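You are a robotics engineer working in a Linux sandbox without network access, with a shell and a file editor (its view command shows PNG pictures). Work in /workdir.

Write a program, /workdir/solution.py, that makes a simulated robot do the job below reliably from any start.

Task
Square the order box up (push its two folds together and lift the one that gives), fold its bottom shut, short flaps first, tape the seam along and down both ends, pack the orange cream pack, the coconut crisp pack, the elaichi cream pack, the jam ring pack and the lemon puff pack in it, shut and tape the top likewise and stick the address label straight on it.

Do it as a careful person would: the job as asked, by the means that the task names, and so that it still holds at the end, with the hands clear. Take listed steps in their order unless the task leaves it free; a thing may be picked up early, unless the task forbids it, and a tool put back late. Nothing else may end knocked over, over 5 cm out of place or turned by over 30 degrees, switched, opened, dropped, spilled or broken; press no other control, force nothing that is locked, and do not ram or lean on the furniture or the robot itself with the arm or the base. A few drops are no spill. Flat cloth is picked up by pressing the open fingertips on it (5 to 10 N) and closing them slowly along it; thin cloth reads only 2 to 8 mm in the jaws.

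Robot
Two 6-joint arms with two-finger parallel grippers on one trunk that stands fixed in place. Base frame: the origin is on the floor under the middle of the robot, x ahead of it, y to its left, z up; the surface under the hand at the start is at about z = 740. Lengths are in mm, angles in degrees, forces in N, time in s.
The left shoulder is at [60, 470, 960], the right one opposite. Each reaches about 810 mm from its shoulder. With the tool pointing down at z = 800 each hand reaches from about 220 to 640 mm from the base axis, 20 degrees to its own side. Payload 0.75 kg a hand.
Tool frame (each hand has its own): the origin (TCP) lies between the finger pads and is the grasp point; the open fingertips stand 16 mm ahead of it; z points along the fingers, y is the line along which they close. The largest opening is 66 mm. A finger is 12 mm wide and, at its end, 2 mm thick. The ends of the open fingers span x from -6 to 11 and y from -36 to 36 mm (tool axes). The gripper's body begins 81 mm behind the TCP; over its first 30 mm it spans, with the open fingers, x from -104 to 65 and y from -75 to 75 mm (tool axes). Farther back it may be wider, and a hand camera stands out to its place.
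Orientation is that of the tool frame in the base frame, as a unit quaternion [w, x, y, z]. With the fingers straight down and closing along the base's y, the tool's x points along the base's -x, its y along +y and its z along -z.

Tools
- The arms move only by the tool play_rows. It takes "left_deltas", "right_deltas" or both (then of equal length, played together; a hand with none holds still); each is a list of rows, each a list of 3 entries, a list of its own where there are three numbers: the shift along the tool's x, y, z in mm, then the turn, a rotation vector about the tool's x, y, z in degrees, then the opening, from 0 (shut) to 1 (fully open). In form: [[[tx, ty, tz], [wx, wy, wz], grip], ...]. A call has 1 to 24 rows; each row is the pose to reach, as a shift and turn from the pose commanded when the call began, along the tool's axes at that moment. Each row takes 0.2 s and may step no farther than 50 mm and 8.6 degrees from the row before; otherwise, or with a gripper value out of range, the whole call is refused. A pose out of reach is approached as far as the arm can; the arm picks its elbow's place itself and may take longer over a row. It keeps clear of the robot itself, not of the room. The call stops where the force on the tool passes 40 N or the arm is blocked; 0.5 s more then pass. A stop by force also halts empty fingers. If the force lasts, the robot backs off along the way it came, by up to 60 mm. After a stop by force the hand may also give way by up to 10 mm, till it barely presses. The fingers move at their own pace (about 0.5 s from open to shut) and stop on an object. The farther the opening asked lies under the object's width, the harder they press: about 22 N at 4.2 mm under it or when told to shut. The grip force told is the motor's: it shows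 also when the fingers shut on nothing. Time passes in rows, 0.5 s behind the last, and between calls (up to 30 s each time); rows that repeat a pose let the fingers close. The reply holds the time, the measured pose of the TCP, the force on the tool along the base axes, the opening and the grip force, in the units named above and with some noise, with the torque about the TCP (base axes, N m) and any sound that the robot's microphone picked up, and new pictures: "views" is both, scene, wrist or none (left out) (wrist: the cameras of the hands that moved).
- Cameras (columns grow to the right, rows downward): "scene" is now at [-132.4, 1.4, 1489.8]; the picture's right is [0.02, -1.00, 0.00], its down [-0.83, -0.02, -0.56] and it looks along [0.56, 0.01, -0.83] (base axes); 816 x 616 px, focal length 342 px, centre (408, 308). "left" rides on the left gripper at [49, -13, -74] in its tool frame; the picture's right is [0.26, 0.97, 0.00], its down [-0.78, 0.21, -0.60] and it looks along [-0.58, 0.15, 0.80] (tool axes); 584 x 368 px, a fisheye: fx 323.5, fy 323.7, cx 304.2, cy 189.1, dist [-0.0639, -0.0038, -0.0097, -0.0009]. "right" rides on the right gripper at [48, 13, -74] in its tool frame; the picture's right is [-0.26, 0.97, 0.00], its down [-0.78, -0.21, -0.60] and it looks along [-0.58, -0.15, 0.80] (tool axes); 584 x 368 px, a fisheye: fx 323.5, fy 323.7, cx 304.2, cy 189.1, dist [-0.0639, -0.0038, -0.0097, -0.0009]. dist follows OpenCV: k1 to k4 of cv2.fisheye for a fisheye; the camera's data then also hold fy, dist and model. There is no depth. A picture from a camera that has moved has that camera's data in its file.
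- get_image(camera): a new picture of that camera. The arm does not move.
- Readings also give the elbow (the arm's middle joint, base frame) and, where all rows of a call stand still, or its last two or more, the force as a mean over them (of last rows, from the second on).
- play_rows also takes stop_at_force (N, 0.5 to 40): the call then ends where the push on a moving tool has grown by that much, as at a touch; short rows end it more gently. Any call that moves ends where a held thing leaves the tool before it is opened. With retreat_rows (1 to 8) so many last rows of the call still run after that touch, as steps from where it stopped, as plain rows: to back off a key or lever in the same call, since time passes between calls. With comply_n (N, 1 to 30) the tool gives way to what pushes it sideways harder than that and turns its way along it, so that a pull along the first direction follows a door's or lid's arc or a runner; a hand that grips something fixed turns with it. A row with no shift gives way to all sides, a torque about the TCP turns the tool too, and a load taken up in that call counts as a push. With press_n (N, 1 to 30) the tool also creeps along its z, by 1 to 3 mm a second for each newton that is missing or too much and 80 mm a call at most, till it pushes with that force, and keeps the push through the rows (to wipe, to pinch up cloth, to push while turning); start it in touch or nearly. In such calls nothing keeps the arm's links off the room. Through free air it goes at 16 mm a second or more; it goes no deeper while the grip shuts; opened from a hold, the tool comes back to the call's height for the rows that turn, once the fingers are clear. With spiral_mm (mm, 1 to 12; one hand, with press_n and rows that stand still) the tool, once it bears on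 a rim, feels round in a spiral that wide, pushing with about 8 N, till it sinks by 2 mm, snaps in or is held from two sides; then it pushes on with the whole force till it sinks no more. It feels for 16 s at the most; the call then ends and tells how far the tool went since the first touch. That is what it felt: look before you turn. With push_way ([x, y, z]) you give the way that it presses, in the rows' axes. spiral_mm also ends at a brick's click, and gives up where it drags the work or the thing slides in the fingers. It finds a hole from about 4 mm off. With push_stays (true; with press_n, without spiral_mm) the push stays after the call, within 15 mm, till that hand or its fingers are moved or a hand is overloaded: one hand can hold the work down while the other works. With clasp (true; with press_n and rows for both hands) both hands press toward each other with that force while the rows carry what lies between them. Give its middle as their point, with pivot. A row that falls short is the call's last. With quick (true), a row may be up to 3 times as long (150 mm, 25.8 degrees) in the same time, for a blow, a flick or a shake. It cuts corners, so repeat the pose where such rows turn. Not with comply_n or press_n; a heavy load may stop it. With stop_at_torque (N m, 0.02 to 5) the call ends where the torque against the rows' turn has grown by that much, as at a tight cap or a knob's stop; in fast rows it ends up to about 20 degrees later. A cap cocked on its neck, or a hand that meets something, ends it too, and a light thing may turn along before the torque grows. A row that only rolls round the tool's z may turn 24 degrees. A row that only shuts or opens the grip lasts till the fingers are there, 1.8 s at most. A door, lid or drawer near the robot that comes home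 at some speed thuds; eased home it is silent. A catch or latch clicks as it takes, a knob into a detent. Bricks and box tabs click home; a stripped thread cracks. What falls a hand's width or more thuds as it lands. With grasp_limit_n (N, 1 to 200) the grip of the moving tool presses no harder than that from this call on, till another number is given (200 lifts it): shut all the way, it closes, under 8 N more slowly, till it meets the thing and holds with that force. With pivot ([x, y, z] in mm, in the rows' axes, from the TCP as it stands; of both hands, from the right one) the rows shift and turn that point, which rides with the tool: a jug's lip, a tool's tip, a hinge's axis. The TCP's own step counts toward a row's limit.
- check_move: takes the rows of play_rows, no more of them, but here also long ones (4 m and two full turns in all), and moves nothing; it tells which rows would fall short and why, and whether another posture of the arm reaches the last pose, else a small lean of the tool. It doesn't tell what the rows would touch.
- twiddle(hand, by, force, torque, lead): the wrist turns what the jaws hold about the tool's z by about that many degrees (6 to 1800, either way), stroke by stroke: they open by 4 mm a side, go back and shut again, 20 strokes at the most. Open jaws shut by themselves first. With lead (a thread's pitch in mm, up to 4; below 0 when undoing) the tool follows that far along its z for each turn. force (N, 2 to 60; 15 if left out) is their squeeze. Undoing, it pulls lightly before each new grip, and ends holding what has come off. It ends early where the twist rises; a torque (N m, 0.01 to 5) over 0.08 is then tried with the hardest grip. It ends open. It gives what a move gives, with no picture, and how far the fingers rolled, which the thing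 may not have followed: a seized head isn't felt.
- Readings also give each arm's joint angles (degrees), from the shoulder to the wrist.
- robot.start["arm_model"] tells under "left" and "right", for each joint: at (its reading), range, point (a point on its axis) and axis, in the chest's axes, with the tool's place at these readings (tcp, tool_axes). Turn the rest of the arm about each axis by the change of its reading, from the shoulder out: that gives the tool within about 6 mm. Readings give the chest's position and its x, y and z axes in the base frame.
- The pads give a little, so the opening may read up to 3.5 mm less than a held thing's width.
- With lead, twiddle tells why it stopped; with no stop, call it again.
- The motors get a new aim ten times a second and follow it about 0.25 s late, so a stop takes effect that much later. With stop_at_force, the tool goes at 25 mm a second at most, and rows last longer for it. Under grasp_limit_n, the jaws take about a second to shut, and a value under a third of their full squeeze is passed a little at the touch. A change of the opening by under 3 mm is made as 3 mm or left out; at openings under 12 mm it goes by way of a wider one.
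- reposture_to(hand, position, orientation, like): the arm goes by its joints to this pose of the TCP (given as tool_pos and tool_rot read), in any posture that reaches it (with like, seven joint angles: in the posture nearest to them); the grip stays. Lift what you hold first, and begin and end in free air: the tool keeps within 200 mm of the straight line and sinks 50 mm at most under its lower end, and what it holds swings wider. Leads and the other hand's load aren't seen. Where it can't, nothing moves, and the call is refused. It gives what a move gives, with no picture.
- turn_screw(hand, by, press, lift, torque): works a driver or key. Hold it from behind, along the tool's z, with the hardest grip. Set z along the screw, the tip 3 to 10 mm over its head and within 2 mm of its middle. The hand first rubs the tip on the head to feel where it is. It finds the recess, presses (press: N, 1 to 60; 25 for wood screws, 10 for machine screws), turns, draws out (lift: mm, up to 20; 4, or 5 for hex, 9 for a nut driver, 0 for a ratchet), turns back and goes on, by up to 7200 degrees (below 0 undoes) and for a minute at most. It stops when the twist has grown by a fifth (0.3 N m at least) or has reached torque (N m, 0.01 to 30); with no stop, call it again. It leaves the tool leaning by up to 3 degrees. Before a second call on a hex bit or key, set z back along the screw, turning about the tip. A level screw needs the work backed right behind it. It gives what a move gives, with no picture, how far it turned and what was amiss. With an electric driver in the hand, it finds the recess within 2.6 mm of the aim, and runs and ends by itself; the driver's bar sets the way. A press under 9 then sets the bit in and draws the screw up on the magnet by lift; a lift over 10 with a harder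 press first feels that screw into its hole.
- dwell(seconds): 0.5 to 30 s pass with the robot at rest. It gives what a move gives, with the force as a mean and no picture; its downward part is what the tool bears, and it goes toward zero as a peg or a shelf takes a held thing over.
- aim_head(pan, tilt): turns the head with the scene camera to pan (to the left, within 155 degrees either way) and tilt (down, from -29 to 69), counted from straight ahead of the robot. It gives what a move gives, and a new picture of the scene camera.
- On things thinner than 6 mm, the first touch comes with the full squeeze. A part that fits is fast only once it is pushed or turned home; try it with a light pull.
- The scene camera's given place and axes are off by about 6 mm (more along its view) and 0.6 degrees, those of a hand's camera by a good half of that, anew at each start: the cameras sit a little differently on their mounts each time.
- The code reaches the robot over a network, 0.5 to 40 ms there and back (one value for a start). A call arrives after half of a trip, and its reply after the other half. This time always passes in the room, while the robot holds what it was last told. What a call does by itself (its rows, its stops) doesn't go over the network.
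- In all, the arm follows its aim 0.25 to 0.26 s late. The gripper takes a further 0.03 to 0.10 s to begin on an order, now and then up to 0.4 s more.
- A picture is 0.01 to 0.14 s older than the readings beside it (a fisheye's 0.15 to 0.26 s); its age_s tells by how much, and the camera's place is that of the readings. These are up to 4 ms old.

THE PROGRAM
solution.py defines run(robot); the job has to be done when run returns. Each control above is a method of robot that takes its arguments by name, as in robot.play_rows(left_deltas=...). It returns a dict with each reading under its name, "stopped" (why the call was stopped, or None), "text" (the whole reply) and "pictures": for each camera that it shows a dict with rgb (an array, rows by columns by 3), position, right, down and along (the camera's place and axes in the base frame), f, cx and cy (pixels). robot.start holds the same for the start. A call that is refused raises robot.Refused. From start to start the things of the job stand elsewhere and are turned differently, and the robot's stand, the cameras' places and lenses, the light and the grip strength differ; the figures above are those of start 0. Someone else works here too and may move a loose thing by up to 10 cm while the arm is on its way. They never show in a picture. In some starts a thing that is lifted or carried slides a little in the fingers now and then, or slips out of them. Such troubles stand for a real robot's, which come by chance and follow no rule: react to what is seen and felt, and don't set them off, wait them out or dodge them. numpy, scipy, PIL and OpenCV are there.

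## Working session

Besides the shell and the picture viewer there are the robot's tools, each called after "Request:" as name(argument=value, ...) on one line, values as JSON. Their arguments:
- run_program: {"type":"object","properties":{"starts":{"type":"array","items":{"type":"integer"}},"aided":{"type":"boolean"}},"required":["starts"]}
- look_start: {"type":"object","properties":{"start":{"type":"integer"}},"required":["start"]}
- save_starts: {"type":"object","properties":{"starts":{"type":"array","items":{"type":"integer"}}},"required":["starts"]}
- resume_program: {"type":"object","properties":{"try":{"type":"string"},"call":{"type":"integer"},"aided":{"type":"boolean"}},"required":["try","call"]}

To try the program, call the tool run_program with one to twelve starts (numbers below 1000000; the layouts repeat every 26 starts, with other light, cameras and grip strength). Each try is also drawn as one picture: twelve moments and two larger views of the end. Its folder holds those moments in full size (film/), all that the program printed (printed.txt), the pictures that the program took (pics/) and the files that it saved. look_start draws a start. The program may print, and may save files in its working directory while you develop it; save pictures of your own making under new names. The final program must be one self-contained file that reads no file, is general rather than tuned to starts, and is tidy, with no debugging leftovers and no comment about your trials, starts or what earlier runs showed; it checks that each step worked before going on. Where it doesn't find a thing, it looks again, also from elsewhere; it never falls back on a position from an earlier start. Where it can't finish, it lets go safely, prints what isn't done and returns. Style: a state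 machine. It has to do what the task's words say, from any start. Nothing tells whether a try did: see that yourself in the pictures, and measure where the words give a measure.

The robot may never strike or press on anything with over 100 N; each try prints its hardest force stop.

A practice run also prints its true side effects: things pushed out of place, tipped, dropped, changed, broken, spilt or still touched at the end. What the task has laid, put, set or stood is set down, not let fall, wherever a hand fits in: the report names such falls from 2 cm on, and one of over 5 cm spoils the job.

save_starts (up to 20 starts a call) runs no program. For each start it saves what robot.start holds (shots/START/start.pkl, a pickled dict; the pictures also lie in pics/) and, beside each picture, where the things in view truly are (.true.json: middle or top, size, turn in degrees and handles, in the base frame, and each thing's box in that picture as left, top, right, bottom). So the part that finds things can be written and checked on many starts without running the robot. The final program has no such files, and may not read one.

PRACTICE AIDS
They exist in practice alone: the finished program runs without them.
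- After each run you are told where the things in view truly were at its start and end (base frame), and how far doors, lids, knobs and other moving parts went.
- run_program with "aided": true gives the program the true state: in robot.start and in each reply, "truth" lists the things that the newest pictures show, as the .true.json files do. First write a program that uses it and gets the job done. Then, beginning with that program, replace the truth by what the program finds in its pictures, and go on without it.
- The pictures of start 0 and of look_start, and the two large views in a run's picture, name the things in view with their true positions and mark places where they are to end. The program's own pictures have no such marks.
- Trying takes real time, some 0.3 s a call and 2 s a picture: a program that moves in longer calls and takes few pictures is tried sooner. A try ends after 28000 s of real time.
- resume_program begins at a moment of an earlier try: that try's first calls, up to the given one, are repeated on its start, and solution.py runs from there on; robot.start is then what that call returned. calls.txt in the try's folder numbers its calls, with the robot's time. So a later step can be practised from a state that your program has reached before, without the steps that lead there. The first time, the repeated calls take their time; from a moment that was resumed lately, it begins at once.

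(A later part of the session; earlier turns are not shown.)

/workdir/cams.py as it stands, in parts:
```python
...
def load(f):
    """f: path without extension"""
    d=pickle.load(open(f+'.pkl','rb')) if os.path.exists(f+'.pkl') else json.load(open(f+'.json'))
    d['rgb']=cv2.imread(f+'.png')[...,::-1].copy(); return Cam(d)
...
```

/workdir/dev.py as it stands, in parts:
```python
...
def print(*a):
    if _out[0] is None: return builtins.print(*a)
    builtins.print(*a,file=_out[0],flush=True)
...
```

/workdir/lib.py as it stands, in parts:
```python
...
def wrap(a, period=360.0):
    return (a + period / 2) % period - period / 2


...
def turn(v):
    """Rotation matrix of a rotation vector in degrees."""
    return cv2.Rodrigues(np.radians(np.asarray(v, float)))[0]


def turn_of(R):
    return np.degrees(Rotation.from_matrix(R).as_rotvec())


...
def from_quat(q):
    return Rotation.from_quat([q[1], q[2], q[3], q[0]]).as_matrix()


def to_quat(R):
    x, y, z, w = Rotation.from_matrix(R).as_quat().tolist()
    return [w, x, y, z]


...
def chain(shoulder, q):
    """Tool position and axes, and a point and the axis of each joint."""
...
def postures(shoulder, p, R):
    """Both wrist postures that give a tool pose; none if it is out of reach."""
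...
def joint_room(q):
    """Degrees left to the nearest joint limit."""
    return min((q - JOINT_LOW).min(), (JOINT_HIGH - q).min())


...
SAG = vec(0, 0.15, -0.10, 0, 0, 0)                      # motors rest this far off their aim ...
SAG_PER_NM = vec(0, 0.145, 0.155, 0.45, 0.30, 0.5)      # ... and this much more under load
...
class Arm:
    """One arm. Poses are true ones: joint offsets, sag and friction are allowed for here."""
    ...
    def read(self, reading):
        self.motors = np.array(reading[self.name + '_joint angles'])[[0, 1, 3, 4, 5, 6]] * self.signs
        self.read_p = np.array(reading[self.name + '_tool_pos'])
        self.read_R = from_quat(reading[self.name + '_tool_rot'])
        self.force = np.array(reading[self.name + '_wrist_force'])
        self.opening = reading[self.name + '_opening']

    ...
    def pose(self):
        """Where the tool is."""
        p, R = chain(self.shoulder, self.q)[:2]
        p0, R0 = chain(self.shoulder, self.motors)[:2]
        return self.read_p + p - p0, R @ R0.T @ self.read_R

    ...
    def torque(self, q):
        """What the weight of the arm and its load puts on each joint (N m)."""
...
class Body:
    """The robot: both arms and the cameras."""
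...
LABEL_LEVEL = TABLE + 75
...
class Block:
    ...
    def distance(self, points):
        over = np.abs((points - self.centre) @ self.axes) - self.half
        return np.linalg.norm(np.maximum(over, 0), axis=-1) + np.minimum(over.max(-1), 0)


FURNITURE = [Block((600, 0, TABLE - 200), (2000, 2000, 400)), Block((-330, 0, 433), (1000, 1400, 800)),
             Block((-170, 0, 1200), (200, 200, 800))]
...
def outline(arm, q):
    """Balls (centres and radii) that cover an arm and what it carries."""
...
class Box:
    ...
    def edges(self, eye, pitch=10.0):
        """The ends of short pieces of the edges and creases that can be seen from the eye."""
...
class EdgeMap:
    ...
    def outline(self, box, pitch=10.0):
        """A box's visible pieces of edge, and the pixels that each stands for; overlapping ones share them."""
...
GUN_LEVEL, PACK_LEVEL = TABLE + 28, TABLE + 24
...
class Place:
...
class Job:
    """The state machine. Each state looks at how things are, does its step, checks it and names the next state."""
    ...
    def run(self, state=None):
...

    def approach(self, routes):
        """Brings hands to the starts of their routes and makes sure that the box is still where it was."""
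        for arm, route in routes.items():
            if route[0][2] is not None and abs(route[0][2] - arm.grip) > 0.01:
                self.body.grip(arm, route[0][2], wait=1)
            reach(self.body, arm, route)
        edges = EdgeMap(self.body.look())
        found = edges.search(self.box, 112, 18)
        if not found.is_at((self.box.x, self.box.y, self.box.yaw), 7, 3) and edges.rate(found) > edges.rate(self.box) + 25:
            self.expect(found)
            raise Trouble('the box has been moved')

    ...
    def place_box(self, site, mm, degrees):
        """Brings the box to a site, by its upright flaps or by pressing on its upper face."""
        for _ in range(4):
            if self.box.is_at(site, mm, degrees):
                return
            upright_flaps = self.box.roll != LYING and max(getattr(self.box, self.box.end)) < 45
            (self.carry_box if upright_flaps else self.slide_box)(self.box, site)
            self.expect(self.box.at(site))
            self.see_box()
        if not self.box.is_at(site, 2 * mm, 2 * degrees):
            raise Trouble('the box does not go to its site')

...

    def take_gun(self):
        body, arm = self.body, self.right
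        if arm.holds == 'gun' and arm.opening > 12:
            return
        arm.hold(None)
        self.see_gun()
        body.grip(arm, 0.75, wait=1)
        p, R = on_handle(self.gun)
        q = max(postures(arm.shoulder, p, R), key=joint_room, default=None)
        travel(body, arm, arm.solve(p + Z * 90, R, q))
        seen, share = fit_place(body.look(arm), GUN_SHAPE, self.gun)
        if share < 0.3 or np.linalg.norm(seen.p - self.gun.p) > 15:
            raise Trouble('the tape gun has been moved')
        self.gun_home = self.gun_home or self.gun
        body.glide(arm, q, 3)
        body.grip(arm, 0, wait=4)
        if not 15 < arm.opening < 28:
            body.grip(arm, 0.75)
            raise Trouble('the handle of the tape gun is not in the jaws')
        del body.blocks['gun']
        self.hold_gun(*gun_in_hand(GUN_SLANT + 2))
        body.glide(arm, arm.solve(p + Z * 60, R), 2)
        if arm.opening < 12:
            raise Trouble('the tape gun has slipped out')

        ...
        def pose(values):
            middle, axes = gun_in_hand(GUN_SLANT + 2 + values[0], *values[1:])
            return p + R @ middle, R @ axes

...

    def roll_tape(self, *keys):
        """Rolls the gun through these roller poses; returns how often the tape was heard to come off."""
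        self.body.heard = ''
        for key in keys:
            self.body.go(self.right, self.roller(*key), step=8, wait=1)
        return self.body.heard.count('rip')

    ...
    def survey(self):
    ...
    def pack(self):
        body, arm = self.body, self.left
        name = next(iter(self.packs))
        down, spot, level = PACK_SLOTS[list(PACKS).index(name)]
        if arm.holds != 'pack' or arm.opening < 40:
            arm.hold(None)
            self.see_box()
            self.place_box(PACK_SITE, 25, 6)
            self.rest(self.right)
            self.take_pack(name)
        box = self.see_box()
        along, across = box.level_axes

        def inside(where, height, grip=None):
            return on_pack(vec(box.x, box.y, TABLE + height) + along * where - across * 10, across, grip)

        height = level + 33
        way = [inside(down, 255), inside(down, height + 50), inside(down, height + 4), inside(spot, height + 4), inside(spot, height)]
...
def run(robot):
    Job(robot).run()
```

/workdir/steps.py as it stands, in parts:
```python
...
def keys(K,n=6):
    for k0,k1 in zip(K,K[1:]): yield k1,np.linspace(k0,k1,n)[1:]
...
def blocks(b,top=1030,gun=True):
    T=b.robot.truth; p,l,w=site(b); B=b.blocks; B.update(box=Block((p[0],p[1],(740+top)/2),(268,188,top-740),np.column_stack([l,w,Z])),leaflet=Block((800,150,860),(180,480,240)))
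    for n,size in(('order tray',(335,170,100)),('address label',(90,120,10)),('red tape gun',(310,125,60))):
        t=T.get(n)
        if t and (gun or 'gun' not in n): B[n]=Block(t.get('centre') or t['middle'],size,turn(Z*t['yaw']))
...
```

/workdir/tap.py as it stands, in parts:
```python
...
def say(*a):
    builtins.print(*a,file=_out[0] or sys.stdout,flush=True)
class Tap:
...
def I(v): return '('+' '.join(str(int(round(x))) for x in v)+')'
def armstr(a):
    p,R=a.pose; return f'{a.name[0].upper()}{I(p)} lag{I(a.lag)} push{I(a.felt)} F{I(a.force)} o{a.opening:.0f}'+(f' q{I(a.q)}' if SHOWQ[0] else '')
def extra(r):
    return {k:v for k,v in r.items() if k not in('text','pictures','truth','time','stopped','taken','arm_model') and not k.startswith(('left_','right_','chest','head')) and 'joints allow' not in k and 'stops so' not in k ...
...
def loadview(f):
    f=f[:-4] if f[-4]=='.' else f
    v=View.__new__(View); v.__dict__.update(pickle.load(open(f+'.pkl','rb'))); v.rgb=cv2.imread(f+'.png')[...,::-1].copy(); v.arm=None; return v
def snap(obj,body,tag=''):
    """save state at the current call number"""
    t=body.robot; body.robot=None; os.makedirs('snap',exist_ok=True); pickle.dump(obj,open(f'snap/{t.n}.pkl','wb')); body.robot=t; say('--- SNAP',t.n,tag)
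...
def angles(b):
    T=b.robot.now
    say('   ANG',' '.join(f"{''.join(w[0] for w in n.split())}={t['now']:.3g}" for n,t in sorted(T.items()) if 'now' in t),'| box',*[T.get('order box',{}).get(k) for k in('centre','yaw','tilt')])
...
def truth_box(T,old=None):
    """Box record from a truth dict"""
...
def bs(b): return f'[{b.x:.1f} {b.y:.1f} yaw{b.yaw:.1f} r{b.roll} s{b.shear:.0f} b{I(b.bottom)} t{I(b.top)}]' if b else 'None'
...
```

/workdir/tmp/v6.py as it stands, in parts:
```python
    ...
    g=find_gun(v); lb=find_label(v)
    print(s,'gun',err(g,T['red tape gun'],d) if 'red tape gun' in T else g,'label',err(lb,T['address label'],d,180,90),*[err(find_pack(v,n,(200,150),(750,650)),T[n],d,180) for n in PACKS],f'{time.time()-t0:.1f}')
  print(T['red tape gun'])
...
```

```bash
cd /workdir && cat tap.py dry.py last.sh show.sh build.sh
```

```text
"""development tap around the robot: log, pictures, truth, snapshots"""
import os,sys,pickle,builtins,time
os.environ.setdefault('OMP_NUM_THREADS','1')
from lib import *
np.set_printoptions(precision=1,suppress=True,linewidth=220)
_out=[None]
def say(*a):
    builtins.print(*a,file=_out[0] or sys.stdout,flush=True)
class Tap:
    def __init__(s,robot,n=0):
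        _out[0]=open('out.txt','w'); s.robot=robot; s.Refused=robot.Refused; s.start=robot.start; s.n=n; s.truth={}; s.now={}; s.log=open('log.pkl','wb'); s.take('start',{},robot.start)
    def take(s,name,k,r):
        if r.get('truth'): s.now={t['name'].replace('order box ',''):t for t in r['truth']}; s.truth.update(s.now)
        for c,d in (r.get('pictures') or {}).items():
            os.makedirs('p',exist_ok=True); cv2.imwrite(f'p/{s.n:03d}_{c}.png',d['rgb'][...,::-1])
        s.reply=r
        rr={a:b for a,b in r.items() if a not in('pictures','text')}; rr['pictures']={c:{a:b for a,b in d.items() if a!='rgb'} for c,d in (r.get('pictures') or {}).items()}
        pickle.dump(dict(n=s.n,name=name,k=k,r=rr),s.log); s.log.flush()
    def __getattr__(s,name):
        def f(**k):
            try: r=getattr(s.robot,name)(**k)
            except s.Refused as e: say('REFUSED',name,e,I(k.get('like',[]))); raise
            s.n+=1; s.take(name,k,r); return r
        return f
def readlog(run):
    f=open(f'/workdir/runs/{run}/log.pkl','rb'); L=[]
    while True:
        try: L.append(pickle.load(f))
        except EOFError: return L
SHOWQ=[False]
def I(v): return '('+' '.join(str(int(round(x))) for x in v)+')'
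def armstr(a):
    p,R=a.pose; return f'{a.name[0].upper()}{I(p)} lag{I(a.lag)} push{I(a.felt)} F{I(a.force)} o{a.opening:.0f}'+(f' q{I(a.q)}' if SHOWQ[0] else '')
def extra(r):
    return {k:v for k,v in r.items() if k not in('text','pictures','truth','time','stopped','taken','arm_model') and not k.startswith(('left_','right_','chest','head')) and 'joints allow' not in k and 'stops so' not in k} or ''
VERB=[True]
def auto(body):
    t=body.robot; body.robot=None; os.makedirs('snap',exist_ok=True); f=f'snap/{t.n}.pkl'; pickle.dump(body,open(f,'wb')); body.robot=t
def _wrap():
    play,swing,look=Body._play,Body.swing,Body.look
    def _play(s,plans,options):
        st=play(s,plans,options)
        if VERB[0] or st: say(s.robot.n,' | '.join(armstr(a) for a in plans),(st or '')[:90],extra(s.robot.reply))
        auto(s); return st
    def _swing(s,arm,q,*a):
        try: swing(s,arm,q,*a); auto(s)
        finally:
            if VERB[0]: say(s.robot.n,'swing',armstr(arm),(s.robot.reply['stopped'] or '')[:90],extra(s.robot.reply))
    def _look(s,arm=None):
        v=look(s,arm); v.n=s.robot.n; d={k:x for k,x in v.__dict__.items() if k not in('rgb','arm')}; d['name']=arm.name if arm else 'scene'; d['truth']=s.robot.now
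        pickle.dump(d,open(f'p/{v.n:03d}_{d["name"]}.pkl','wb'))
        if VERB[0]: say(v.n,'look',d['name'])
        auto(s); return v
    Body._play,Body.swing,Body.look=_play,_swing,_look
_wrap()
def loadview(f):
    f=f[:-4] if f[-4]=='.' else f
    v=View.__new__(View); v.__dict__.update(pickle.load(open(f+'.pkl','rb'))); v.rgb=cv2.imread(f+'.png')[...,::-1].copy(); v.arm=None; return v
def snap(obj,body,tag=''):
    """save state at the current call number"""
    t=body.robot; body.robot=None; os.makedirs('snap',exist_ok=True); pickle.dump(obj,open(f'snap/{t.n}.pkl','wb')); body.robot=t; say('--- SNAP',t.n,tag)
def restore(robot,run,n):
    obj=pickle.load(open(f'/workdir/runs/{run}/snap/{n}.pkl','rb')); body=obj if isinstance(obj,Body) else obj.body; body.robot=Tap(robot,n)
    for a in body.arms:
        a.__dict__.setdefault('push',np.zeros(3)); a.__dict__.setdefault('underside',Z); a.__dict__.setdefault('contact',TIP*Z); a.__dict__.setdefault('carried',np.zeros((0,3)))
    body.__dict__.setdefault('blocks',{})
    if robot.__class__.__name__=='Fake': robot.arms={a.name:a for a in body.arms}
    return obj
def angles(b):
    T=b.robot.now
    say('   ANG',' '.join(f"{''.join(w[0] for w in n.split())}={t['now']:.3g}" for n,t in sorted(T.items()) if 'now' in t),'| box',*[T.get('order box',{}).get(k) for k in('centre','yaw','tilt')])
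def tell(b,*names):
    for n,t in b.robot.now.items():
        if any(k in n for k in names): say('   T',n,{k:v for k,v in t.items() if k not in('name','box','moves','shut_open')})
def save(f,im): cv2.imwrite(f,np.ascontiguousarray(im[...,::-1]))
def tip(p,R,g=None,f=None): return (p-TIP*R[:,2],R,g,f)
def lookpose(arm,target,direction,dist,up=Z):
    s=-arm.side; cam=vec(48.5,13*s,-74); al=unit([-0.58,-0.15*s,0.8]); dn=unit([-0.78,-0.21*s,-0.6])
    R=frame(direction,up)@frame(al,dn).T
    return np.array(target)-unit(direction)*dist-R@cam,R
def best(arm,p,R):
    qs=[q for q in postures(arm.shoulder,p,R) if joint_room(q)>4]
    if not qs: raise Trouble(f'no posture {p}')
    return max(qs,key=lambda q:q[4])
def ortho(v,o,ex,ey,xr,yr,s=2.0,grid=20):
    xs=np.arange(xr[0],xr[1],1/s); ys=np.arange(yr[0],yr[1],1/s)
    u=v.pixel(o+xs[None,:,None]*ex+ys[:,None,None]*ey).astype(np.float32); im=cv2.remap(v.rgb,u[...,0],u[...,1],cv2.INTER_CUBIC)
    if grid:
        gx=range(int(np.ceil(xr[0]/grid))*grid,int(xr[1]),grid); gy=range(int(np.ceil(yr[0]/grid))*grid,int(yr[1]),grid)
        for x in gx:
            for y in gy: cv2.circle(im,(int((x-xr[0])*s),int((y-yr[0])*s)),1,(0,255,255),-1)
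            if x%(2*grid)==0: cv2.putText(im,str(x),(int((x-xr[0])*s)-8,10),0,0.35,(0,255,255),1)
        for y in gy:
            if y%(2*grid)==0: cv2.putText(im,str(y),(0,int((y-yr[0])*s)+4),0,0.35,(0,255,255),1)
    return im
FRONT=[1]
def true_box(b,T=None):
    """centre and axes (length, width, height) of the squared box from the truth"""
    T=T or b.robot.now; P=[];Q=[]
    S={'front':vec(0,-1,0),'back':vec(0,1,0),'left':vec(1,0,0),'right':vec(-1,0,0)}
    for n,t in T.items():
        w=n.split(); c=t.get('centre') or t.get('middle')
        if n=='order box': w=['front','wall']
        if w[0] not in S or c is None: continue
        s=S[w[0]]; long=s[1]!=0; p=s*(92 if long else 132)
        if w[-1]=='flap':
            a=t['now']; u=Z*(1 if w[1]=='top' else -1); p=s*(90 if long else 130)+u*(53 if long else 49)+46*(u*cosd(a)-s*sind(a))+2*(s*cosd(a)+u*sind(a))
        P.append(p); Q.append(c)
        if n=='order box' and len([m for m in T if 'wall' in m or 'flap' in m])<4 and abs(c[2]-795)<20 and t['tilt']<5:
            u=turn(Z*t['yaw'])[:,0]*FRONT[0]; P+=[p+X*100,p-X*100,p+Z*50]; Q+=[np.array(c)+u*100,np.array(c)-u*100,np.array(c)+Z*50]
    P=np.array(P); Q=np.array(Q,float); u,_,vt=np.linalg.svd((Q-Q.mean(0)).T@(P-P.mean(0))); R=u@np.diag([1,1,np.linalg.det(u@vt)])@vt
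    p=Q.mean(0)-R@P.mean(0); return p,R,np.abs(P@R.T+p-Q).max()
def boxstr(b):
    T=b.robot.now
    try: p,R,e=true_box(b); s=f'box{I(p)} l{heading(R[:,0]):.0f}/{np.degrees(np.arcsin(R[2,0])):.0f} w/{np.degrees(np.arcsin(R[2,1])):.0f} h/{np.degrees(np.arcsin(R[2,2])):.0f} e{e:.0f}'
    except Exception as x: s='box?'
    return s+' '+' '.join(f"{''.join(w[0] for w in n.split())}={t['now']:.0f}" for n,t in sorted(T.items()) if 'now' in t and (abs(t['now'])>1.5) and n!='back wall')
def show(b,t='',*arms): say(b.robot.n,t,*[armstr(a) for a in arms],boxstr(b))
def truth_box(T,old=None):
    """Box record from a truth dict"""
    T={n.replace('order box ',''):t for n,t in T.items()}; N=('front','left','back','right')
    sh=[T[k]['now'] if k!='back wall' else 180-T[k]['now'] for k in('left wall','right wall','back wall') if k in T]
    fl={e:tuple(T.get(f'{n} {e} flap',{}).get('now',getattr(old,e)[i] if old else 0) for i,n in enumerate(N)) for e in('bottom','top')}
    sh=sh[0] if sh else (old.shear if old else 90); best=None
    for roll in(0,90,180,270):
        m=Box(0,0,0,roll,sh,**fl); P=[];Q=[]
        for i,n in enumerate(N):
            for k,j in((f'{n} wall' if i else 'order box',i),(f'{n} bottom flap',4+2*i),(f'{n} top flap',5+2*i)):
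                if k in T: P.append(m.panels[j].mean(0)); Q.append(T[k].get('centre') or T[k]['middle'])
        if len(P)<2: return None,99
        P=np.array(P); Q=np.array(Q,float); a=(P-P.mean(0))[:,:2]@[1,1j]; c=(Q-Q.mean(0))[:,:2]@[1,1j]; yaw=np.degrees(np.angle((c*a.conj()).sum()))
        R=turn(Z*yaw); t=Q.mean(0)-R@P.mean(0); e=np.abs(P@R.T+t*(1,1,0)-Q).max()
        if best is None or e<best[1]: best=(replace(m,x=t[0],y=t[1],yaw=yaw),e)
    return best
def bs(b): return f'[{b.x:.1f} {b.y:.1f} yaw{b.yaw:.1f} r{b.roll} s{b.shear:.0f} b{I(b.bottom)} t{I(b.top)}]' if b else 'None'
def draw_box(v,box,s=3,col=(0,255,255)):
    u=v.pixel(box.panels.reshape(-1,3)); a=np.maximum(u.min(0).astype(int)-15,0); c=u.max(0).astype(int)+15
    im=cv2.resize(v.rgb[a[1]:c[1],a[0]:c[0]],None,fx=s,fy=s,interpolation=cv2.INTER_CUBIC)
    for p in (v.pixel(box.edges(v.p).mean(1))-a+.5)*s-.5: cv2.circle(im,tuple(np.rint(p).astype(int).tolist()),1,col,-1)
    return im
def sheet(ims,cols,h,f='/workdir/tmp/m.png',names=None):
    ims=[cv2.resize(i,(int(i.shape[1]*h/i.shape[0]),h),interpolation=cv2.INTER_AREA) for i in ims]; w=max(i.shape[1] for i in ims); out=np.zeros((h*((len(ims)-1)//cols+1),w*cols,3),np.uint8)
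    for k,i in enumerate(ims):
        out[k//cols*h:k//cols*h+h,k%cols*w:k%cols*w+i.shape[1]]=i
        if names: cv2.putText(out,str(names[k]),(k%cols*w+2,k//cols*h+12),0,.45,(255,255,0),1)
    save(f,out)
def view010(s):
    L=readlog(f'010_start{s}'); e=[e for e in L if e['n']==2][0]['r']; d=dict(e['pictures']['scene']); d['rgb']=cv2.imread(f'/workdir/runs/010_start{s}/p/002_scene.png')[...,::-1].copy()
    v=View(d); v.truth={t['name']:t for t in e['truth']}; return v
def view010(s):
    d=pickle.load(open(f'/workdir/runs/010_start{s}/p/002_scene.pkl','rb')); d['rgb']=cv2.imread(f'/workdir/runs/010_start{s}/p/002_scene.png')[...,::-1].copy()
    v=View(d); v.arm=None; v.truth={t['name']:t for t in pickle.load(open(f'/workdir/runs/010_start{s}/log.pkl','rb'))[-1]['r']['truth']}; return v
"""dry run of solution.py on a purely kinematic stand-in: python dry.py run call"""
import sys,os,runpy,copy; sys.path.insert(0,'/workdir')
from tap import *
import tap
from scipy.spatial import cKDTree
def _box(x,y,z,n=5): return np.array([(a,b,c) for a in np.linspace(*x,n) for b in np.linspace(*y,n+3) for c in np.linspace(*z,3)])
def hand_points(o):
    P=[_box((-22,22),(-76,76),(-97,-71)),_box((40,62),(-24,24),(-90,-70)),_box((-42,20),(-35,35),(-200,-97)),_box((-42,20),(-35,35),(-170,-120))]
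    P.append(np.array([(x,y,z) for x,z in((-100,-92),(-117,-117),(-80,-135),(-70,-105),(-50,-120)) for y in(-23,0,23)]))
    for z in np.linspace(17,-70,12):
        x0,x1=np.interp(-z,(-17,48),(-4,-27)),np.interp(-z,(-17,25,48),(8,16,27)); y1=o/2+min(25,2+(17-z)*.47)
        P.append(np.array([(x,s*y,z) for x in np.linspace(x0,x1,3) for s in(1,-1) for y in(o/2+(17-z)*.12,y1)]))
    return np.vstack(P)
def line():
    import traceback; return [t.lineno for t in traceback.extract_stack() if 'solution' in t.filename or 'steps' in t.filename]
class Fake:
    def check(s):
        P={}
        for n,a in s.arms.items():
            p,R,J,_=chain(a.shoulder,s.q[n]+a.offset); P[n]=p+np.vstack([hand_points(s.r[n+'_opening']),getattr(a,'carried',np.zeros((0,3)))])@R.T
            arm=np.linspace(J[2],J[3],12); P[n]=np.vstack([P[n]]+[arm+d*30 for d in(X,-X,Y,-Y,Z,-Z)])
        A=np.vstack(list(P.values()))
        for k,v in(('hands',cKDTree(P['left']).query(P['right'])[0].min()),('table',A[:,2].min()-740),('stand',np.maximum(A[:,0]-170,A[:,2]-833).min()),('pitch',min(abs(q[4]) for q in s.q.values())),('room',min(joint_room(q) for q in s.q.values()))):
            if v<s.low.get(k,(1e9,))[0]: s.low[k]=(round(float(v)),line(),[I(chain(a.shoulder,s.q[n]+a.offset)[0]) for n,a in s.arms.items()] if k=='hands' else '')
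    low={}
    class Refused(Exception): pass
    def __init__(s,run,n):
        log=[e for e in readlog(run) if e['n']<=n]; s.r={}; T={}
        for e in log:
            s.r.update({k:v for k,v in e['r'].items() if k!='pictures'})
            T={t['name']:t for t in e['r'].get('truth') or []} or T
        s.r['truth']=list(T.values()); s.r['stopped']=None; s.start=dict(s.r); s.t=0
        b=pickle.load(open(f'/workdir/runs/{run}/snap/{n}.pkl','rb')); b=b if isinstance(b,Body) else b.body
        s.arms={a.name:a for a in b.arms}; s.aim={a.name:a.aim for a in b.arms}; s.q={a.name:a.motors for a in b.arms}; s.room=99
    def put(s,name,p,R,near):
        a=s.arms[name]; q=min(postures(a.shoulder,p,R),key=lambda q:np.abs(q-near).sum()); s.q[name]=q; s.room=min(s.room,joint_room(q))
        q=q+SAG+SAG_PER_NM*a.torque(q); p,R=chain(a.shoulder,q)[:2]
        s.r[name+'_joint angles']=np.insert(q*a.signs,2,0).tolist(); s.r[name+'_tool_pos']=p.tolist(); s.r[name+'_tool_rot']=to_quat(R)
    def play_rows(s,**k):
        Q={}
        for name in s.arms:
            rows=k.get(name+'_deltas')
            if not rows: continue
            p0,R0=s.aim[name]; last=(p0,R0); n=len(rows)
            for t,w,g in rows:
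                p,R=p0+R0@t,R0@turn(w); d=turn_of(last[1].T@R)
                if np.linalg.norm(p-last[0])>50 or np.linalg.norm(d)>8.6: raise s.Refused(f'step {np.linalg.norm(p-last[0]):.0f} mm {np.linalg.norm(d):.1f} deg')
                last=(p,R); s.put(name,p,R,s.q[name]); Q.setdefault(name,[]).append((s.q[name],66*g))
            s.aim[name]=last; s.r[name+'_opening']=66*g
        for i in range(n):
            for name in Q: s.q[name],s.r[name+'_opening']=Q[name][i]
            s.check()
        s.t+=n*.2+.5; return dict(s.r)
    def reposture_to(s,hand,position,orientation,like):
        s.aim[hand]=(np.array(position),from_quat(orientation)); s.put(hand,*s.aim[hand],np.array(like)[[0,1,3,4,5,6]]*s.arms[hand].signs); s.t+=3; s.check(); return dict(s.r)
    def dwell(s,seconds): s.t+=seconds; return dict(s.r)
    def aim_head(s,**k): return dict(s.r)
    def get_image(s,camera):
        return dict(s.r,pictures={camera:dict(rgb=np.zeros((368,584,3),np.uint8),position=[0,0,1500],right=[0,-1,0],down=[-1,0,0],along=[0,0,-1],f=330,cx=292,cy=184)})
f=Fake(sys.argv[1],int(sys.argv[2])); os.makedirs('/workdir/tmp/dry',exist_ok=True); os.chdir('/workdir/tmp/dry')
try: runpy.run_path('/workdir/solution.py')['run'](f); print(f'dry ok, {f.t:.0f} s, ',f.low)
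except Exception as e:
    import traceback; print('DRY FAILED',repr(e),[t.lineno for t in traceback.extract_tb(e.__traceback__) if 'solution' in t.filename or 'steps' in t.filename])
#!/bin/bash
# prints printed.txt of the newest run and montages its pictures: last.sh [cols scale glob]
D=$(ls -d /workdir/runs/* | tail -1); ln -sfn $D /workdir/last; echo $D; cut -c1-${W:-260} $D/printed.txt $D/out.txt | tail -${N:-80}
#!/bin/bash
N=${N:-100} W=${W:-330} /workdir/last.sh | sed -E 's/ (bbf|fbf|lbf|rbf)=90//g; s/ [lr]w=9[12]//g; s/ lag\([^)]*\)//g; s/ F\([^)]*\)//g; s/ w\/-?0 h\/(90|89)//' | grep -vE '^(left|right)'; ls /workdir/last/p | grep png | tr '\n' ' '
#!/bin/bash
cat /workdir/src/[a-z]_*.py > /workdir/lib.py
```

```bash
cd /workdir && cp tap.py tap_old.py && python - <<'EOF'
s=open('tap.py').read()
a=s.index('VERB=[True]'); b=s.index('def loadview(f):')
new='''VERB=[True]
_calls=[None]
def note(*a):
    if _calls[0] is None: _calls[0]=open('calls.log','w')
    builtins.print(*a,file=_calls[0],flush=True)
def where():
    import traceback
    return '/'.join(f'{t.name}:{t.lineno}' for t in traceback.extract_stack() if t.filename.endswith('lib.py') and t.name not in('run','move','go','both','_play','call','travel','reach','swing','<listcomp>','grip'))[-70:]
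JOB=[None]
def tbox(job):
    try:
        b,e=truth_box(job.body.robot.now,job.box); return bs(b)+(f' e{e:.0f}' if e>5 else '')
    except Exception as x: return 'box?'
def tthing(job,key):
    for n,t in job.body.robot.now.items():
        if key in n and 'tray' not in n and 'feeder' not in n: return f"{I(t.get('centre') or t.get('middle') or t.get('top'))} yaw{t.get('yaw',0):.1f} tilt{t.get('tilt',0):.0f}"
    return '?'
def save_job(job,state):
    t=job.body.robot; e=job.__dict__.pop('edges',None); job.body.robot=None; os.makedirs('snap',exist_ok=True)
    pickle.dump((job,state),open(f'snap/{t.n}.pkl','wb')); job.body.robot=t; job.edges=e
class Halt(BaseException): pass
UNTIL=[None]; MAXTROUBLE=[99]
STATES=[]
def _wrap():
    import lib,functools
    play,swing,look=Body._play,Body.swing,Body.look
    def _play(s,plans):
        try: play(s,plans)
        finally: note(s.robot.n,where(),' | '.join(armstr(a) for a in plans),(s.robot.reply['stopped'] or '')[:90],extra(s.robot.reply),tbox(JOB[0]) if JOB[0] and s.robot.now else '')
    def _swing(s,arm,q,*a,**k):
        try: swing(s,arm,q,*a,**k)
        finally: note(s.robot.n,where(),'swing',arm.name[0].upper()+I(arm.pose[0]),'q'+I(arm.q),(s.robot.reply['stopped'] or '')[:90],extra(s.robot.reply))
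    def _look(s,arm=None):
        v=look(s,arm); v.n=s.robot.n; d={k:x for k,x in v.__dict__.items() if k not in('rgb','arm')}; d['name']=arm.name if arm else 'scene'; d['truth']=s.robot.now
        os.makedirs('p',exist_ok=True)
        if JOB[0]: d['box']=JOB[0].box
        pickle.dump(d,open(f'p/{v.n:03d}_{d["name"]}.pkl','wb')); note(v.n,where(),'look',d['name'])
        return v
    Body._play,Body.swing,Body.look=_play,_swing,_look
    lib.print=lambda *a:(say('  !!',JOB[0].body.robot.n,*a),builtins.print(*a))
    def after(name,text):
        f=getattr(Job,name)
        @functools.wraps(f)
        def g(s,*a,**k):
            r=f(s,*a,**k); say('   ',s.body.robot.n,name,text(s,r,*a)); return r
        setattr(Job,name,g)
    after('see_box',lambda s,r,*a:f'{bs(s.box)} c{s.edges.clarity(s.box):.2f} T{tbox(s)}' if not DRY[0] else '')
    after('see_flaps',lambda s,r,*a:f'{bs(s.box)} T{tbox(s)}')
    after('see_shear',lambda s,r,*a:f'{bs(s.box)}')
    after('see_gun',lambda s,r:f'{I(s.gun.p)} {s.gun.yaw:.1f} T{tthing(s,"gun")}')
    after('see_pack',lambda s,r,n:f'{n} {I(r.p)} {r.yaw:.1f} T{tthing(s,n)}')
    after('see_gun_in_hand',lambda s,r:f'{I(s.right.pose[0]+s.right.pose[1]@s.gun_hold[0])} slant{wrap(turn_of(s.gun_hold[1]@turn(Y*180))[1]):.1f} {I(s.gun_hold[0])} T{tthing(s,"gun")}')
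    after('roll_tape',lambda s,r,*a:f'{a[-1]} rips {r} {s.body.heard.count("snap")*"SNAP"} {armstr(s.right)}')
    for name in Job.STATES if hasattr(Job,'STATES') else [n for n,f in vars(Job).items() if callable(f) and f.__code__.co_firstlineno>=Job.survey.__code__.co_firstlineno and f.__code__.co_argcount==1 and ('return self.' in __import__('inspect').getsource(f) or n=='return_gun') and not n.startswith('see_')]:
        def make(f,name):
            @functools.wraps(f)
            def g(s):
                key=(name,len(s.to_do)); s.tries[key]-=1; save_job(s,name); s.tries[key]+=1
                say(f'== {s.body.robot.n} {name} try{s.attempt} t={s.body.robot.reply.get("time",0):.0f} real={time.time()-T0:.0f}',tbox(s) if s.body.robot.now else '')
                if UNTIL[0] and UNTIL[0](s,name): raise Halt
                try: return f(s)
                except Trouble as e:
                    import traceback
                    say('  !! at','/'.join(f'{t.name}:{t.lineno}' for t in traceback.extract_tb(e.__traceback__) if t.filename.endswith('lib.py')))
                    MAXTROUBLE[0]-=1
                    if MAXTROUBLE[0]<0: say('  !!',s.body.robot.n,e); raise Halt
                    raise
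            return g
        setattr(Job,name,make(getattr(Job,name),name)); STATES.append(name)
DRY=[False]; T0=time.time()
_wrap()
def dev(robot,run=None,n=0,until=None,troubles=99,state=None,before=None):
    """runs the job, from a snapshot if one is named"""
    if run:
        job,name=pickle.load(open(f'/workdir/runs/{run}/snap/{n}.pkl','rb')); job.body.robot=Tap(robot,n)
    else: job,name=Job(Tap(robot)),None
    JOB[0]=job; MAXTROUBLE[0]=troubles
    UNTIL[0]=(lambda s,name:name==until) if isinstance(until,str) else until
    name=state or name
    try:
        if before: before(job)
        job.run(name and getattr(job,name))
    except Halt:
        say('HALT',job.body.robot.n)
        if not DRY[0]: job.body.look()
    except Exception:
        import traceback; say(traceback.format_exc()[-1500:])
    say('END',job.body.robot.n,f't={job.body.robot.reply.get("time",0):.0f} real={time.time()-T0:.0f}')
    return job
'''
s=s[:a]+new+s[b:]
a=s.index('def snap(obj'); b=s.index('def angles(b):')
s=s[:a]+s[b:]
open('tap.py','w').write(s)
EOF
cat > dry2.py <<'EOF'
"""kinematic dry run of the whole job with stubbed vision: python dry2.py start [noise seed]"""
import sys,os,json,traceback; sys.path.insert(0,'/workdir')
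from tap import *
import tap,lib
tap.DRY[0]=True
S=int(sys.argv[1]); NOISE=float(sys.argv[2]) if len(sys.argv)>2 else 0; rnd=np.random.default_rng(int(sys.argv[3]) if len(sys.argv)>3 else S)
st=pickle.load(open(f'/workdir/shots/{S}/start.pkl','rb'))
import glob
T={}
for f in glob.glob(f'/workdir/shots/{S}/**/*.true.json',recursive=True):
    j=json.load(open(f)); j=j if isinstance(j,list) else j.get('things',j)
    T.update({t['name']:t for t in j})
def cen(t): return np.array(t.get('centre') or t.get('middle') or t.get('top'),float)
def stack(): return [t.name for t in traceback.extract_stack()]
class Fake:
    class Refused(Exception): pass
    def __init__(s):
        s.r={k:v for k,v in st.items() if k!='pictures'}; s.r['stopped']=None; s.start=dict(s.r); s.t=0
        s.arms={n:Arm(n,s.start) for n in('left','right')}; s.aim={n:a.aim for n,a in s.arms.items()}; s.q={n:a.motors for n,a in s.arms.items()}; s.low={}; s.w={'left':0,'right':0}
    def check(s):
        b=tap.JOB[0].body; P={a.name:outline(a,s.q[a.name]) for a in b.arms}
        A=np.vstack([p for p,_ in P.values()]); r=np.concatenate([r for _,r in P.values()])
        vals=[('hands',(cdist(P['left'][0],P['right'][0])-P['left'][1][:,None]-P['right'][1]).min()),('table',(A[:,2]-r).min()-740),('stand',(FURNITURE[1].distance(A)-r).min()),('pitch',min(abs(q[4]) for q in s.q.values())),('room',min(joint_room(q) for q in s.q.values())),('torque',-max(abs(a.torque(s.q[a.name])[1]) for a in b.arms)*10)]
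        vals+=[(k,(bl.distance(A)-r).min()) for k,bl in b.blocks.items() if k in('feeder','leaflet')]
        st_=[n for n in stack() if n in STATES][-1:]
        for k,v in vals:
            k=(k,)+tuple(st_)
            if v<s.low.get(k,(1e9,))[0]: s.low[k]=(round(float(v)),where())
    def put(s,name,p,R,near):
        a=getattr(tap.JOB[0],name); qs=postures(a.shoulder,p,R)
        if not qs: say('OUT OF REACH',name,I(p),where()); return
        q=min(qs,key=lambda q:np.abs(q-near).sum()); s.q[name]=q
        q=q+SAG+SAG_PER_NM*a.torque(q); p,R=chain(a.shoulder,q)[:2]
        s.r[name+'_joint angles']=np.insert(q*a.signs,2,0).tolist(); s.r[name+'_tool_pos']=p.tolist(); s.r[name+'_tool_rot']=to_quat(R)
    def reply(s,**k): s.r['time']=s.t; return dict(s.r,**k)
    def play_rows(s,**k):
        Q={}; K=stack()
        for name in s.arms:
            rows=k.get(name+'_deltas')
            if not rows: continue
            p0,R0=s.aim[name]; last=(p0,R0); n=len(rows)
            for t,w,g in rows:
                p,R=p0+R0@t,R0@turn(w); d=turn_of(last[1].T@R)
                if np.linalg.norm(p-last[0])>50 or np.linalg.norm(d)>8.6: raise s.Refused(f'step {np.linalg.norm(p-last[0]):.0f} mm {np.linalg.norm(d):.1f} deg')
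                last=(p,R); s.put(name,p,R,s.q[name]); Q.setdefault(name,[]).append(s.q[name])
            s.aim[name]=last
            w=22 if 'take_gun' in K else 46 if 'take_pack' in K else 3 if 'carry_box' in K else s.w[name]
            s.w[name]=w if 66*g<w else 0; s.r[name+'_opening']=max(66*g,s.w[name])
        for i in range(0,n,2):
            for name in Q: s.q[name]=Q[name][i]
            s.check()
        s.t+=n*.2+.5; return s.reply(heard='rip') if 'roll_tape' in K else s.reply()
    def reposture_to(s,hand,position,orientation,like):
        s.aim[hand]=(np.array(position),from_quat(orientation)); s.put(hand,*s.aim[hand],np.array(like)[[0,1,3,4,5,6]]*s.arms[hand].signs); s.t+=3; s.check(); return s.reply()
    def dwell(s,seconds): s.t+=seconds; return s.reply()
    def aim_head(s,**k): return s.reply()
    def get_image(s,camera):
        return s.reply(pictures={camera:dict(rgb=np.zeros((4,4,3),np.uint8),position=[0,0,1500],right=[0,-1,0],down=[-1,0,0],along=[0,0,-1],f=330,cx=292,cy=184)})
def thing(k): return next(t for n,t in T.items() if n==k)
moved=[None]
class E:
    def __init__(s,v): pass
    def search(s,box,*a):
        job=tap.JOB[0]; K=stack()
        if 'survey' in K:
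            t=thing('order box'); return replace(box,x=cen(t)[0],y=cen(t)[1],yaw=t['yaw']%180)
        key=(box.roll,box.shear,box.bottom,box.top,round(box.x),round(box.y))
        if 'approach' not in K and box is job.box and key!=moved[0]:
            box=replace(box,x=box.x+rnd.uniform(-1,1)*8*NOISE,y=box.y+rnd.uniform(-1,1)*8*NOISE,yaw=box.yaw+rnd.uniform(-1,1)*3*NOISE)
            moved[0]=(box.roll,box.shear,box.bottom,box.top,round(box.x),round(box.y))
        return box
    def rate(s,b): j=tap.JOB[0].box; return -abs(b.roll-j.roll)-abs(b.shear-j.shear)
    def clarity(s,b): return .2
    def settle(s,b): return b
    def fit_flaps(s,b,*a): return b
    def fit_shear(s,b,a): return b
lib.EdgeMap=E
lib.white_balance=lambda v:np.ones(3); lib.calibrate=lambda *a:None
lib.find_label=lambda v:Place(cen(thing('address label'))*(1,1,0)+Z*LABEL_LEVEL,wrap(thing('address label')['yaw'],90))
g=next(t for n,t in T.items() if 'gun' in n)
lib.find_gun=lambda v:tap.JOB[0].gun or Place(cen(g)*(1,1,0)+Z*GUN_LEVEL,g['yaw'])
lib.find_pack=lambda v,name,*a:Place(cen(thing(name))*(1,1,0)+Z*PACK_LEVEL,thing(name)['yaw'])
lib.fit_place=lambda v,sh,p,*a:(p,.9); lib.taped=lambda v,s,a:np.ones(len(s),bool)
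class Sil:
    def __init__(s,*a): pass
    def fit(s,pose,steps): return np.zeros(len(steps)),.9
lib.Silhouette=Sil
if os.path.exists('/workdir/drystub.py'): exec(open('/workdir/drystub.py').read())
os.makedirs(f'/workdir/tmp/dry{S}',exist_ok=True); os.chdir(f'/workdir/tmp/dry{S}')
f=Fake(); job=dev(f,troubles=int(os.environ.get('TR',0)))
out=open('out.txt').read().splitlines()
print('\n'.join(l[:200] for l in out if not l.startswith('    ') or os.environ.get('V') or 'File' in l) if not os.environ.get('Q') else '\n'.join(l[:200] for l in out if '!!' in l or 'END' in l or 'Error' in l or 'OUT OF' in l))
lim=dict(hands=15,table=0,stand=15,pitch=6,room=4,torque=-100,feeder=8,leaflet=15)
for k,v in f.low.items():
    if v[0]<lim[k[0]]: print('LOW',k,v)
EOF
ls shots/1 shots/1/pics; python -c "
import json;j=json.load(open('/workdir/shots/1/pics/000_scene.true.json'));print(type(j));print([ (t['name'],t.get('yaw')) for t in j])"; python dry2.py 1
```

```text
shots/1:
pics
start.pkl

shots/1/pics:
000_left.json
000_left.png
000_left.true.json
000_right.json
000_right.png
000_right.true.json
000_scene.json
000_scene.png
000_scene.true.json
<class 'dict'>Traceback (most recent call last):
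  File "<string>", line 2, in <module>
    import json;j=json.load(open('/workdir/shots/1/pics/000_scene.true.json'));print(type(j));print([ (t['name'],t.get('yaw')) for t in j])
                                                                                                       ~^^^^^^^^
TypeError: string indices must be integers, not 'str'
Traceback (most recent call last):
  File "/workdir/dry2.py", line 80, in <module>
    g=next(t for n,t in T.items() if 'gun' in n)
StopIteration
```

```bash
cd /workdir && python -c "
import json;j=json.load(open('/workdir/shots/1/pics/000_scene.true.json'));print(j.keys())
for t in j['things']: print(t['name'],t.get('yaw'),t.get('centre') or t.get('middle'))"; python - <<'EOF'
import sys; sys.path.insert(0,'/workdir')
from tap import *
import glob
for s in range(20):
    T={}
    for f in glob.glob(f'/workdir/shots/{s}/pics/*.true.json'):
        import json
        T.update({t['name']:t for t in json.load(open(f))['things']})
    print(s,[k for k in('tape gun','address label','order box','lemon puff pack','orange cream pack') if k not in T])
EOF
```

```text
dict_keys(['time_s', 'things'])
order box -84.0 [421.0, 104.0, 742.0]
orange cream pack -84.0 [313.0, 355.0, 766.0]
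order box inside -84.0 None
coconut crisp pack -87.0 [376.0, 367.0, 766.0]
elaichi cream pack -83.0 [440.0, 367.0, 766.0]
jam ring pack -86.0 [503.0, 379.0, 766.0]
lemon puff pack -84.0 [568.0, 379.0, 766.0]
address label -90.0 [637.0, -190.0, 815.0]
order box back bottom flap None [340.0, -85.0, 752.0]
order box back wall None [438.0, -75.0, 752.0]
order box front bottom flap None [322.0, 94.0, 742.0]
order box left bottom flap None [322.0, 135.0, 749.0]
order box left wall None [417.0, 144.0, 749.0]
order tray -85.0 [440.0, 370.0, 746.0]
order box back top flap None [537.0, -65.0, 752.0]
order box front top flap None [519.0, 114.0, 742.0]
0 ['tape gun']
1 ['tape gun']
2 ['tape gun']
3 ['tape gun']
4 ['tape gun']
5 ['tape gun']
6 ['tape gun']
7 ['tape gun']
8 ['tape gun']
9 ['tape gun', 'order box']
10 ['tape gun']
11 ['tape gun']
12 ['tape gun']
13 ['tape gun']
14 ['tape gun']
15 ['tape gun']
16 ['tape gun']
17 ['tape gun']
18 ['tape gun']
19 ['tape gun', 'order box']
```

```bash
cd /workdir && python - <<'EOF'
s=open('dry2.py').read()
s=s.replace("g=next(t for n,t in T.items() if 'gun' in n)","g=dict(centre=[rnd.uniform(409,474),rnd.uniform(-343,-203),769],yaw=rnd.uniform(-25,25))\nT.setdefault('order box',dict(centre=[476,193,742],yaw=-80))")
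open('dry2.py','w').write(s)
EOF
time python dry2.py 1
```

```text
== 0 survey try0 t=0 real=0 
== 73 park_gun try0 t=73 real=0 
== 106 square_up try0 t=150 real=2 
== 156 stand_bottom_up try0 t=268 real=3 
== 180 present_box try0 t=317 real=3 
== 204 shut_flaps try0 t=358 real=5 
  !! at shut_flaps:1556/fold_bottom_flaps:1588/approach_both:1310/approach:1302/reach:653/posture_for:647
  !! 207 the left arm has no posture for [ 291.   52. 1036.]
HALT 207
END 207 t=359 real=5
LOW ('pitch', 'park_gun') (2, 'park_gun:1482/put_gun:1435/glide:342')
real	0m5.520s
user	0m5.406s
sys	0m0.062s
```

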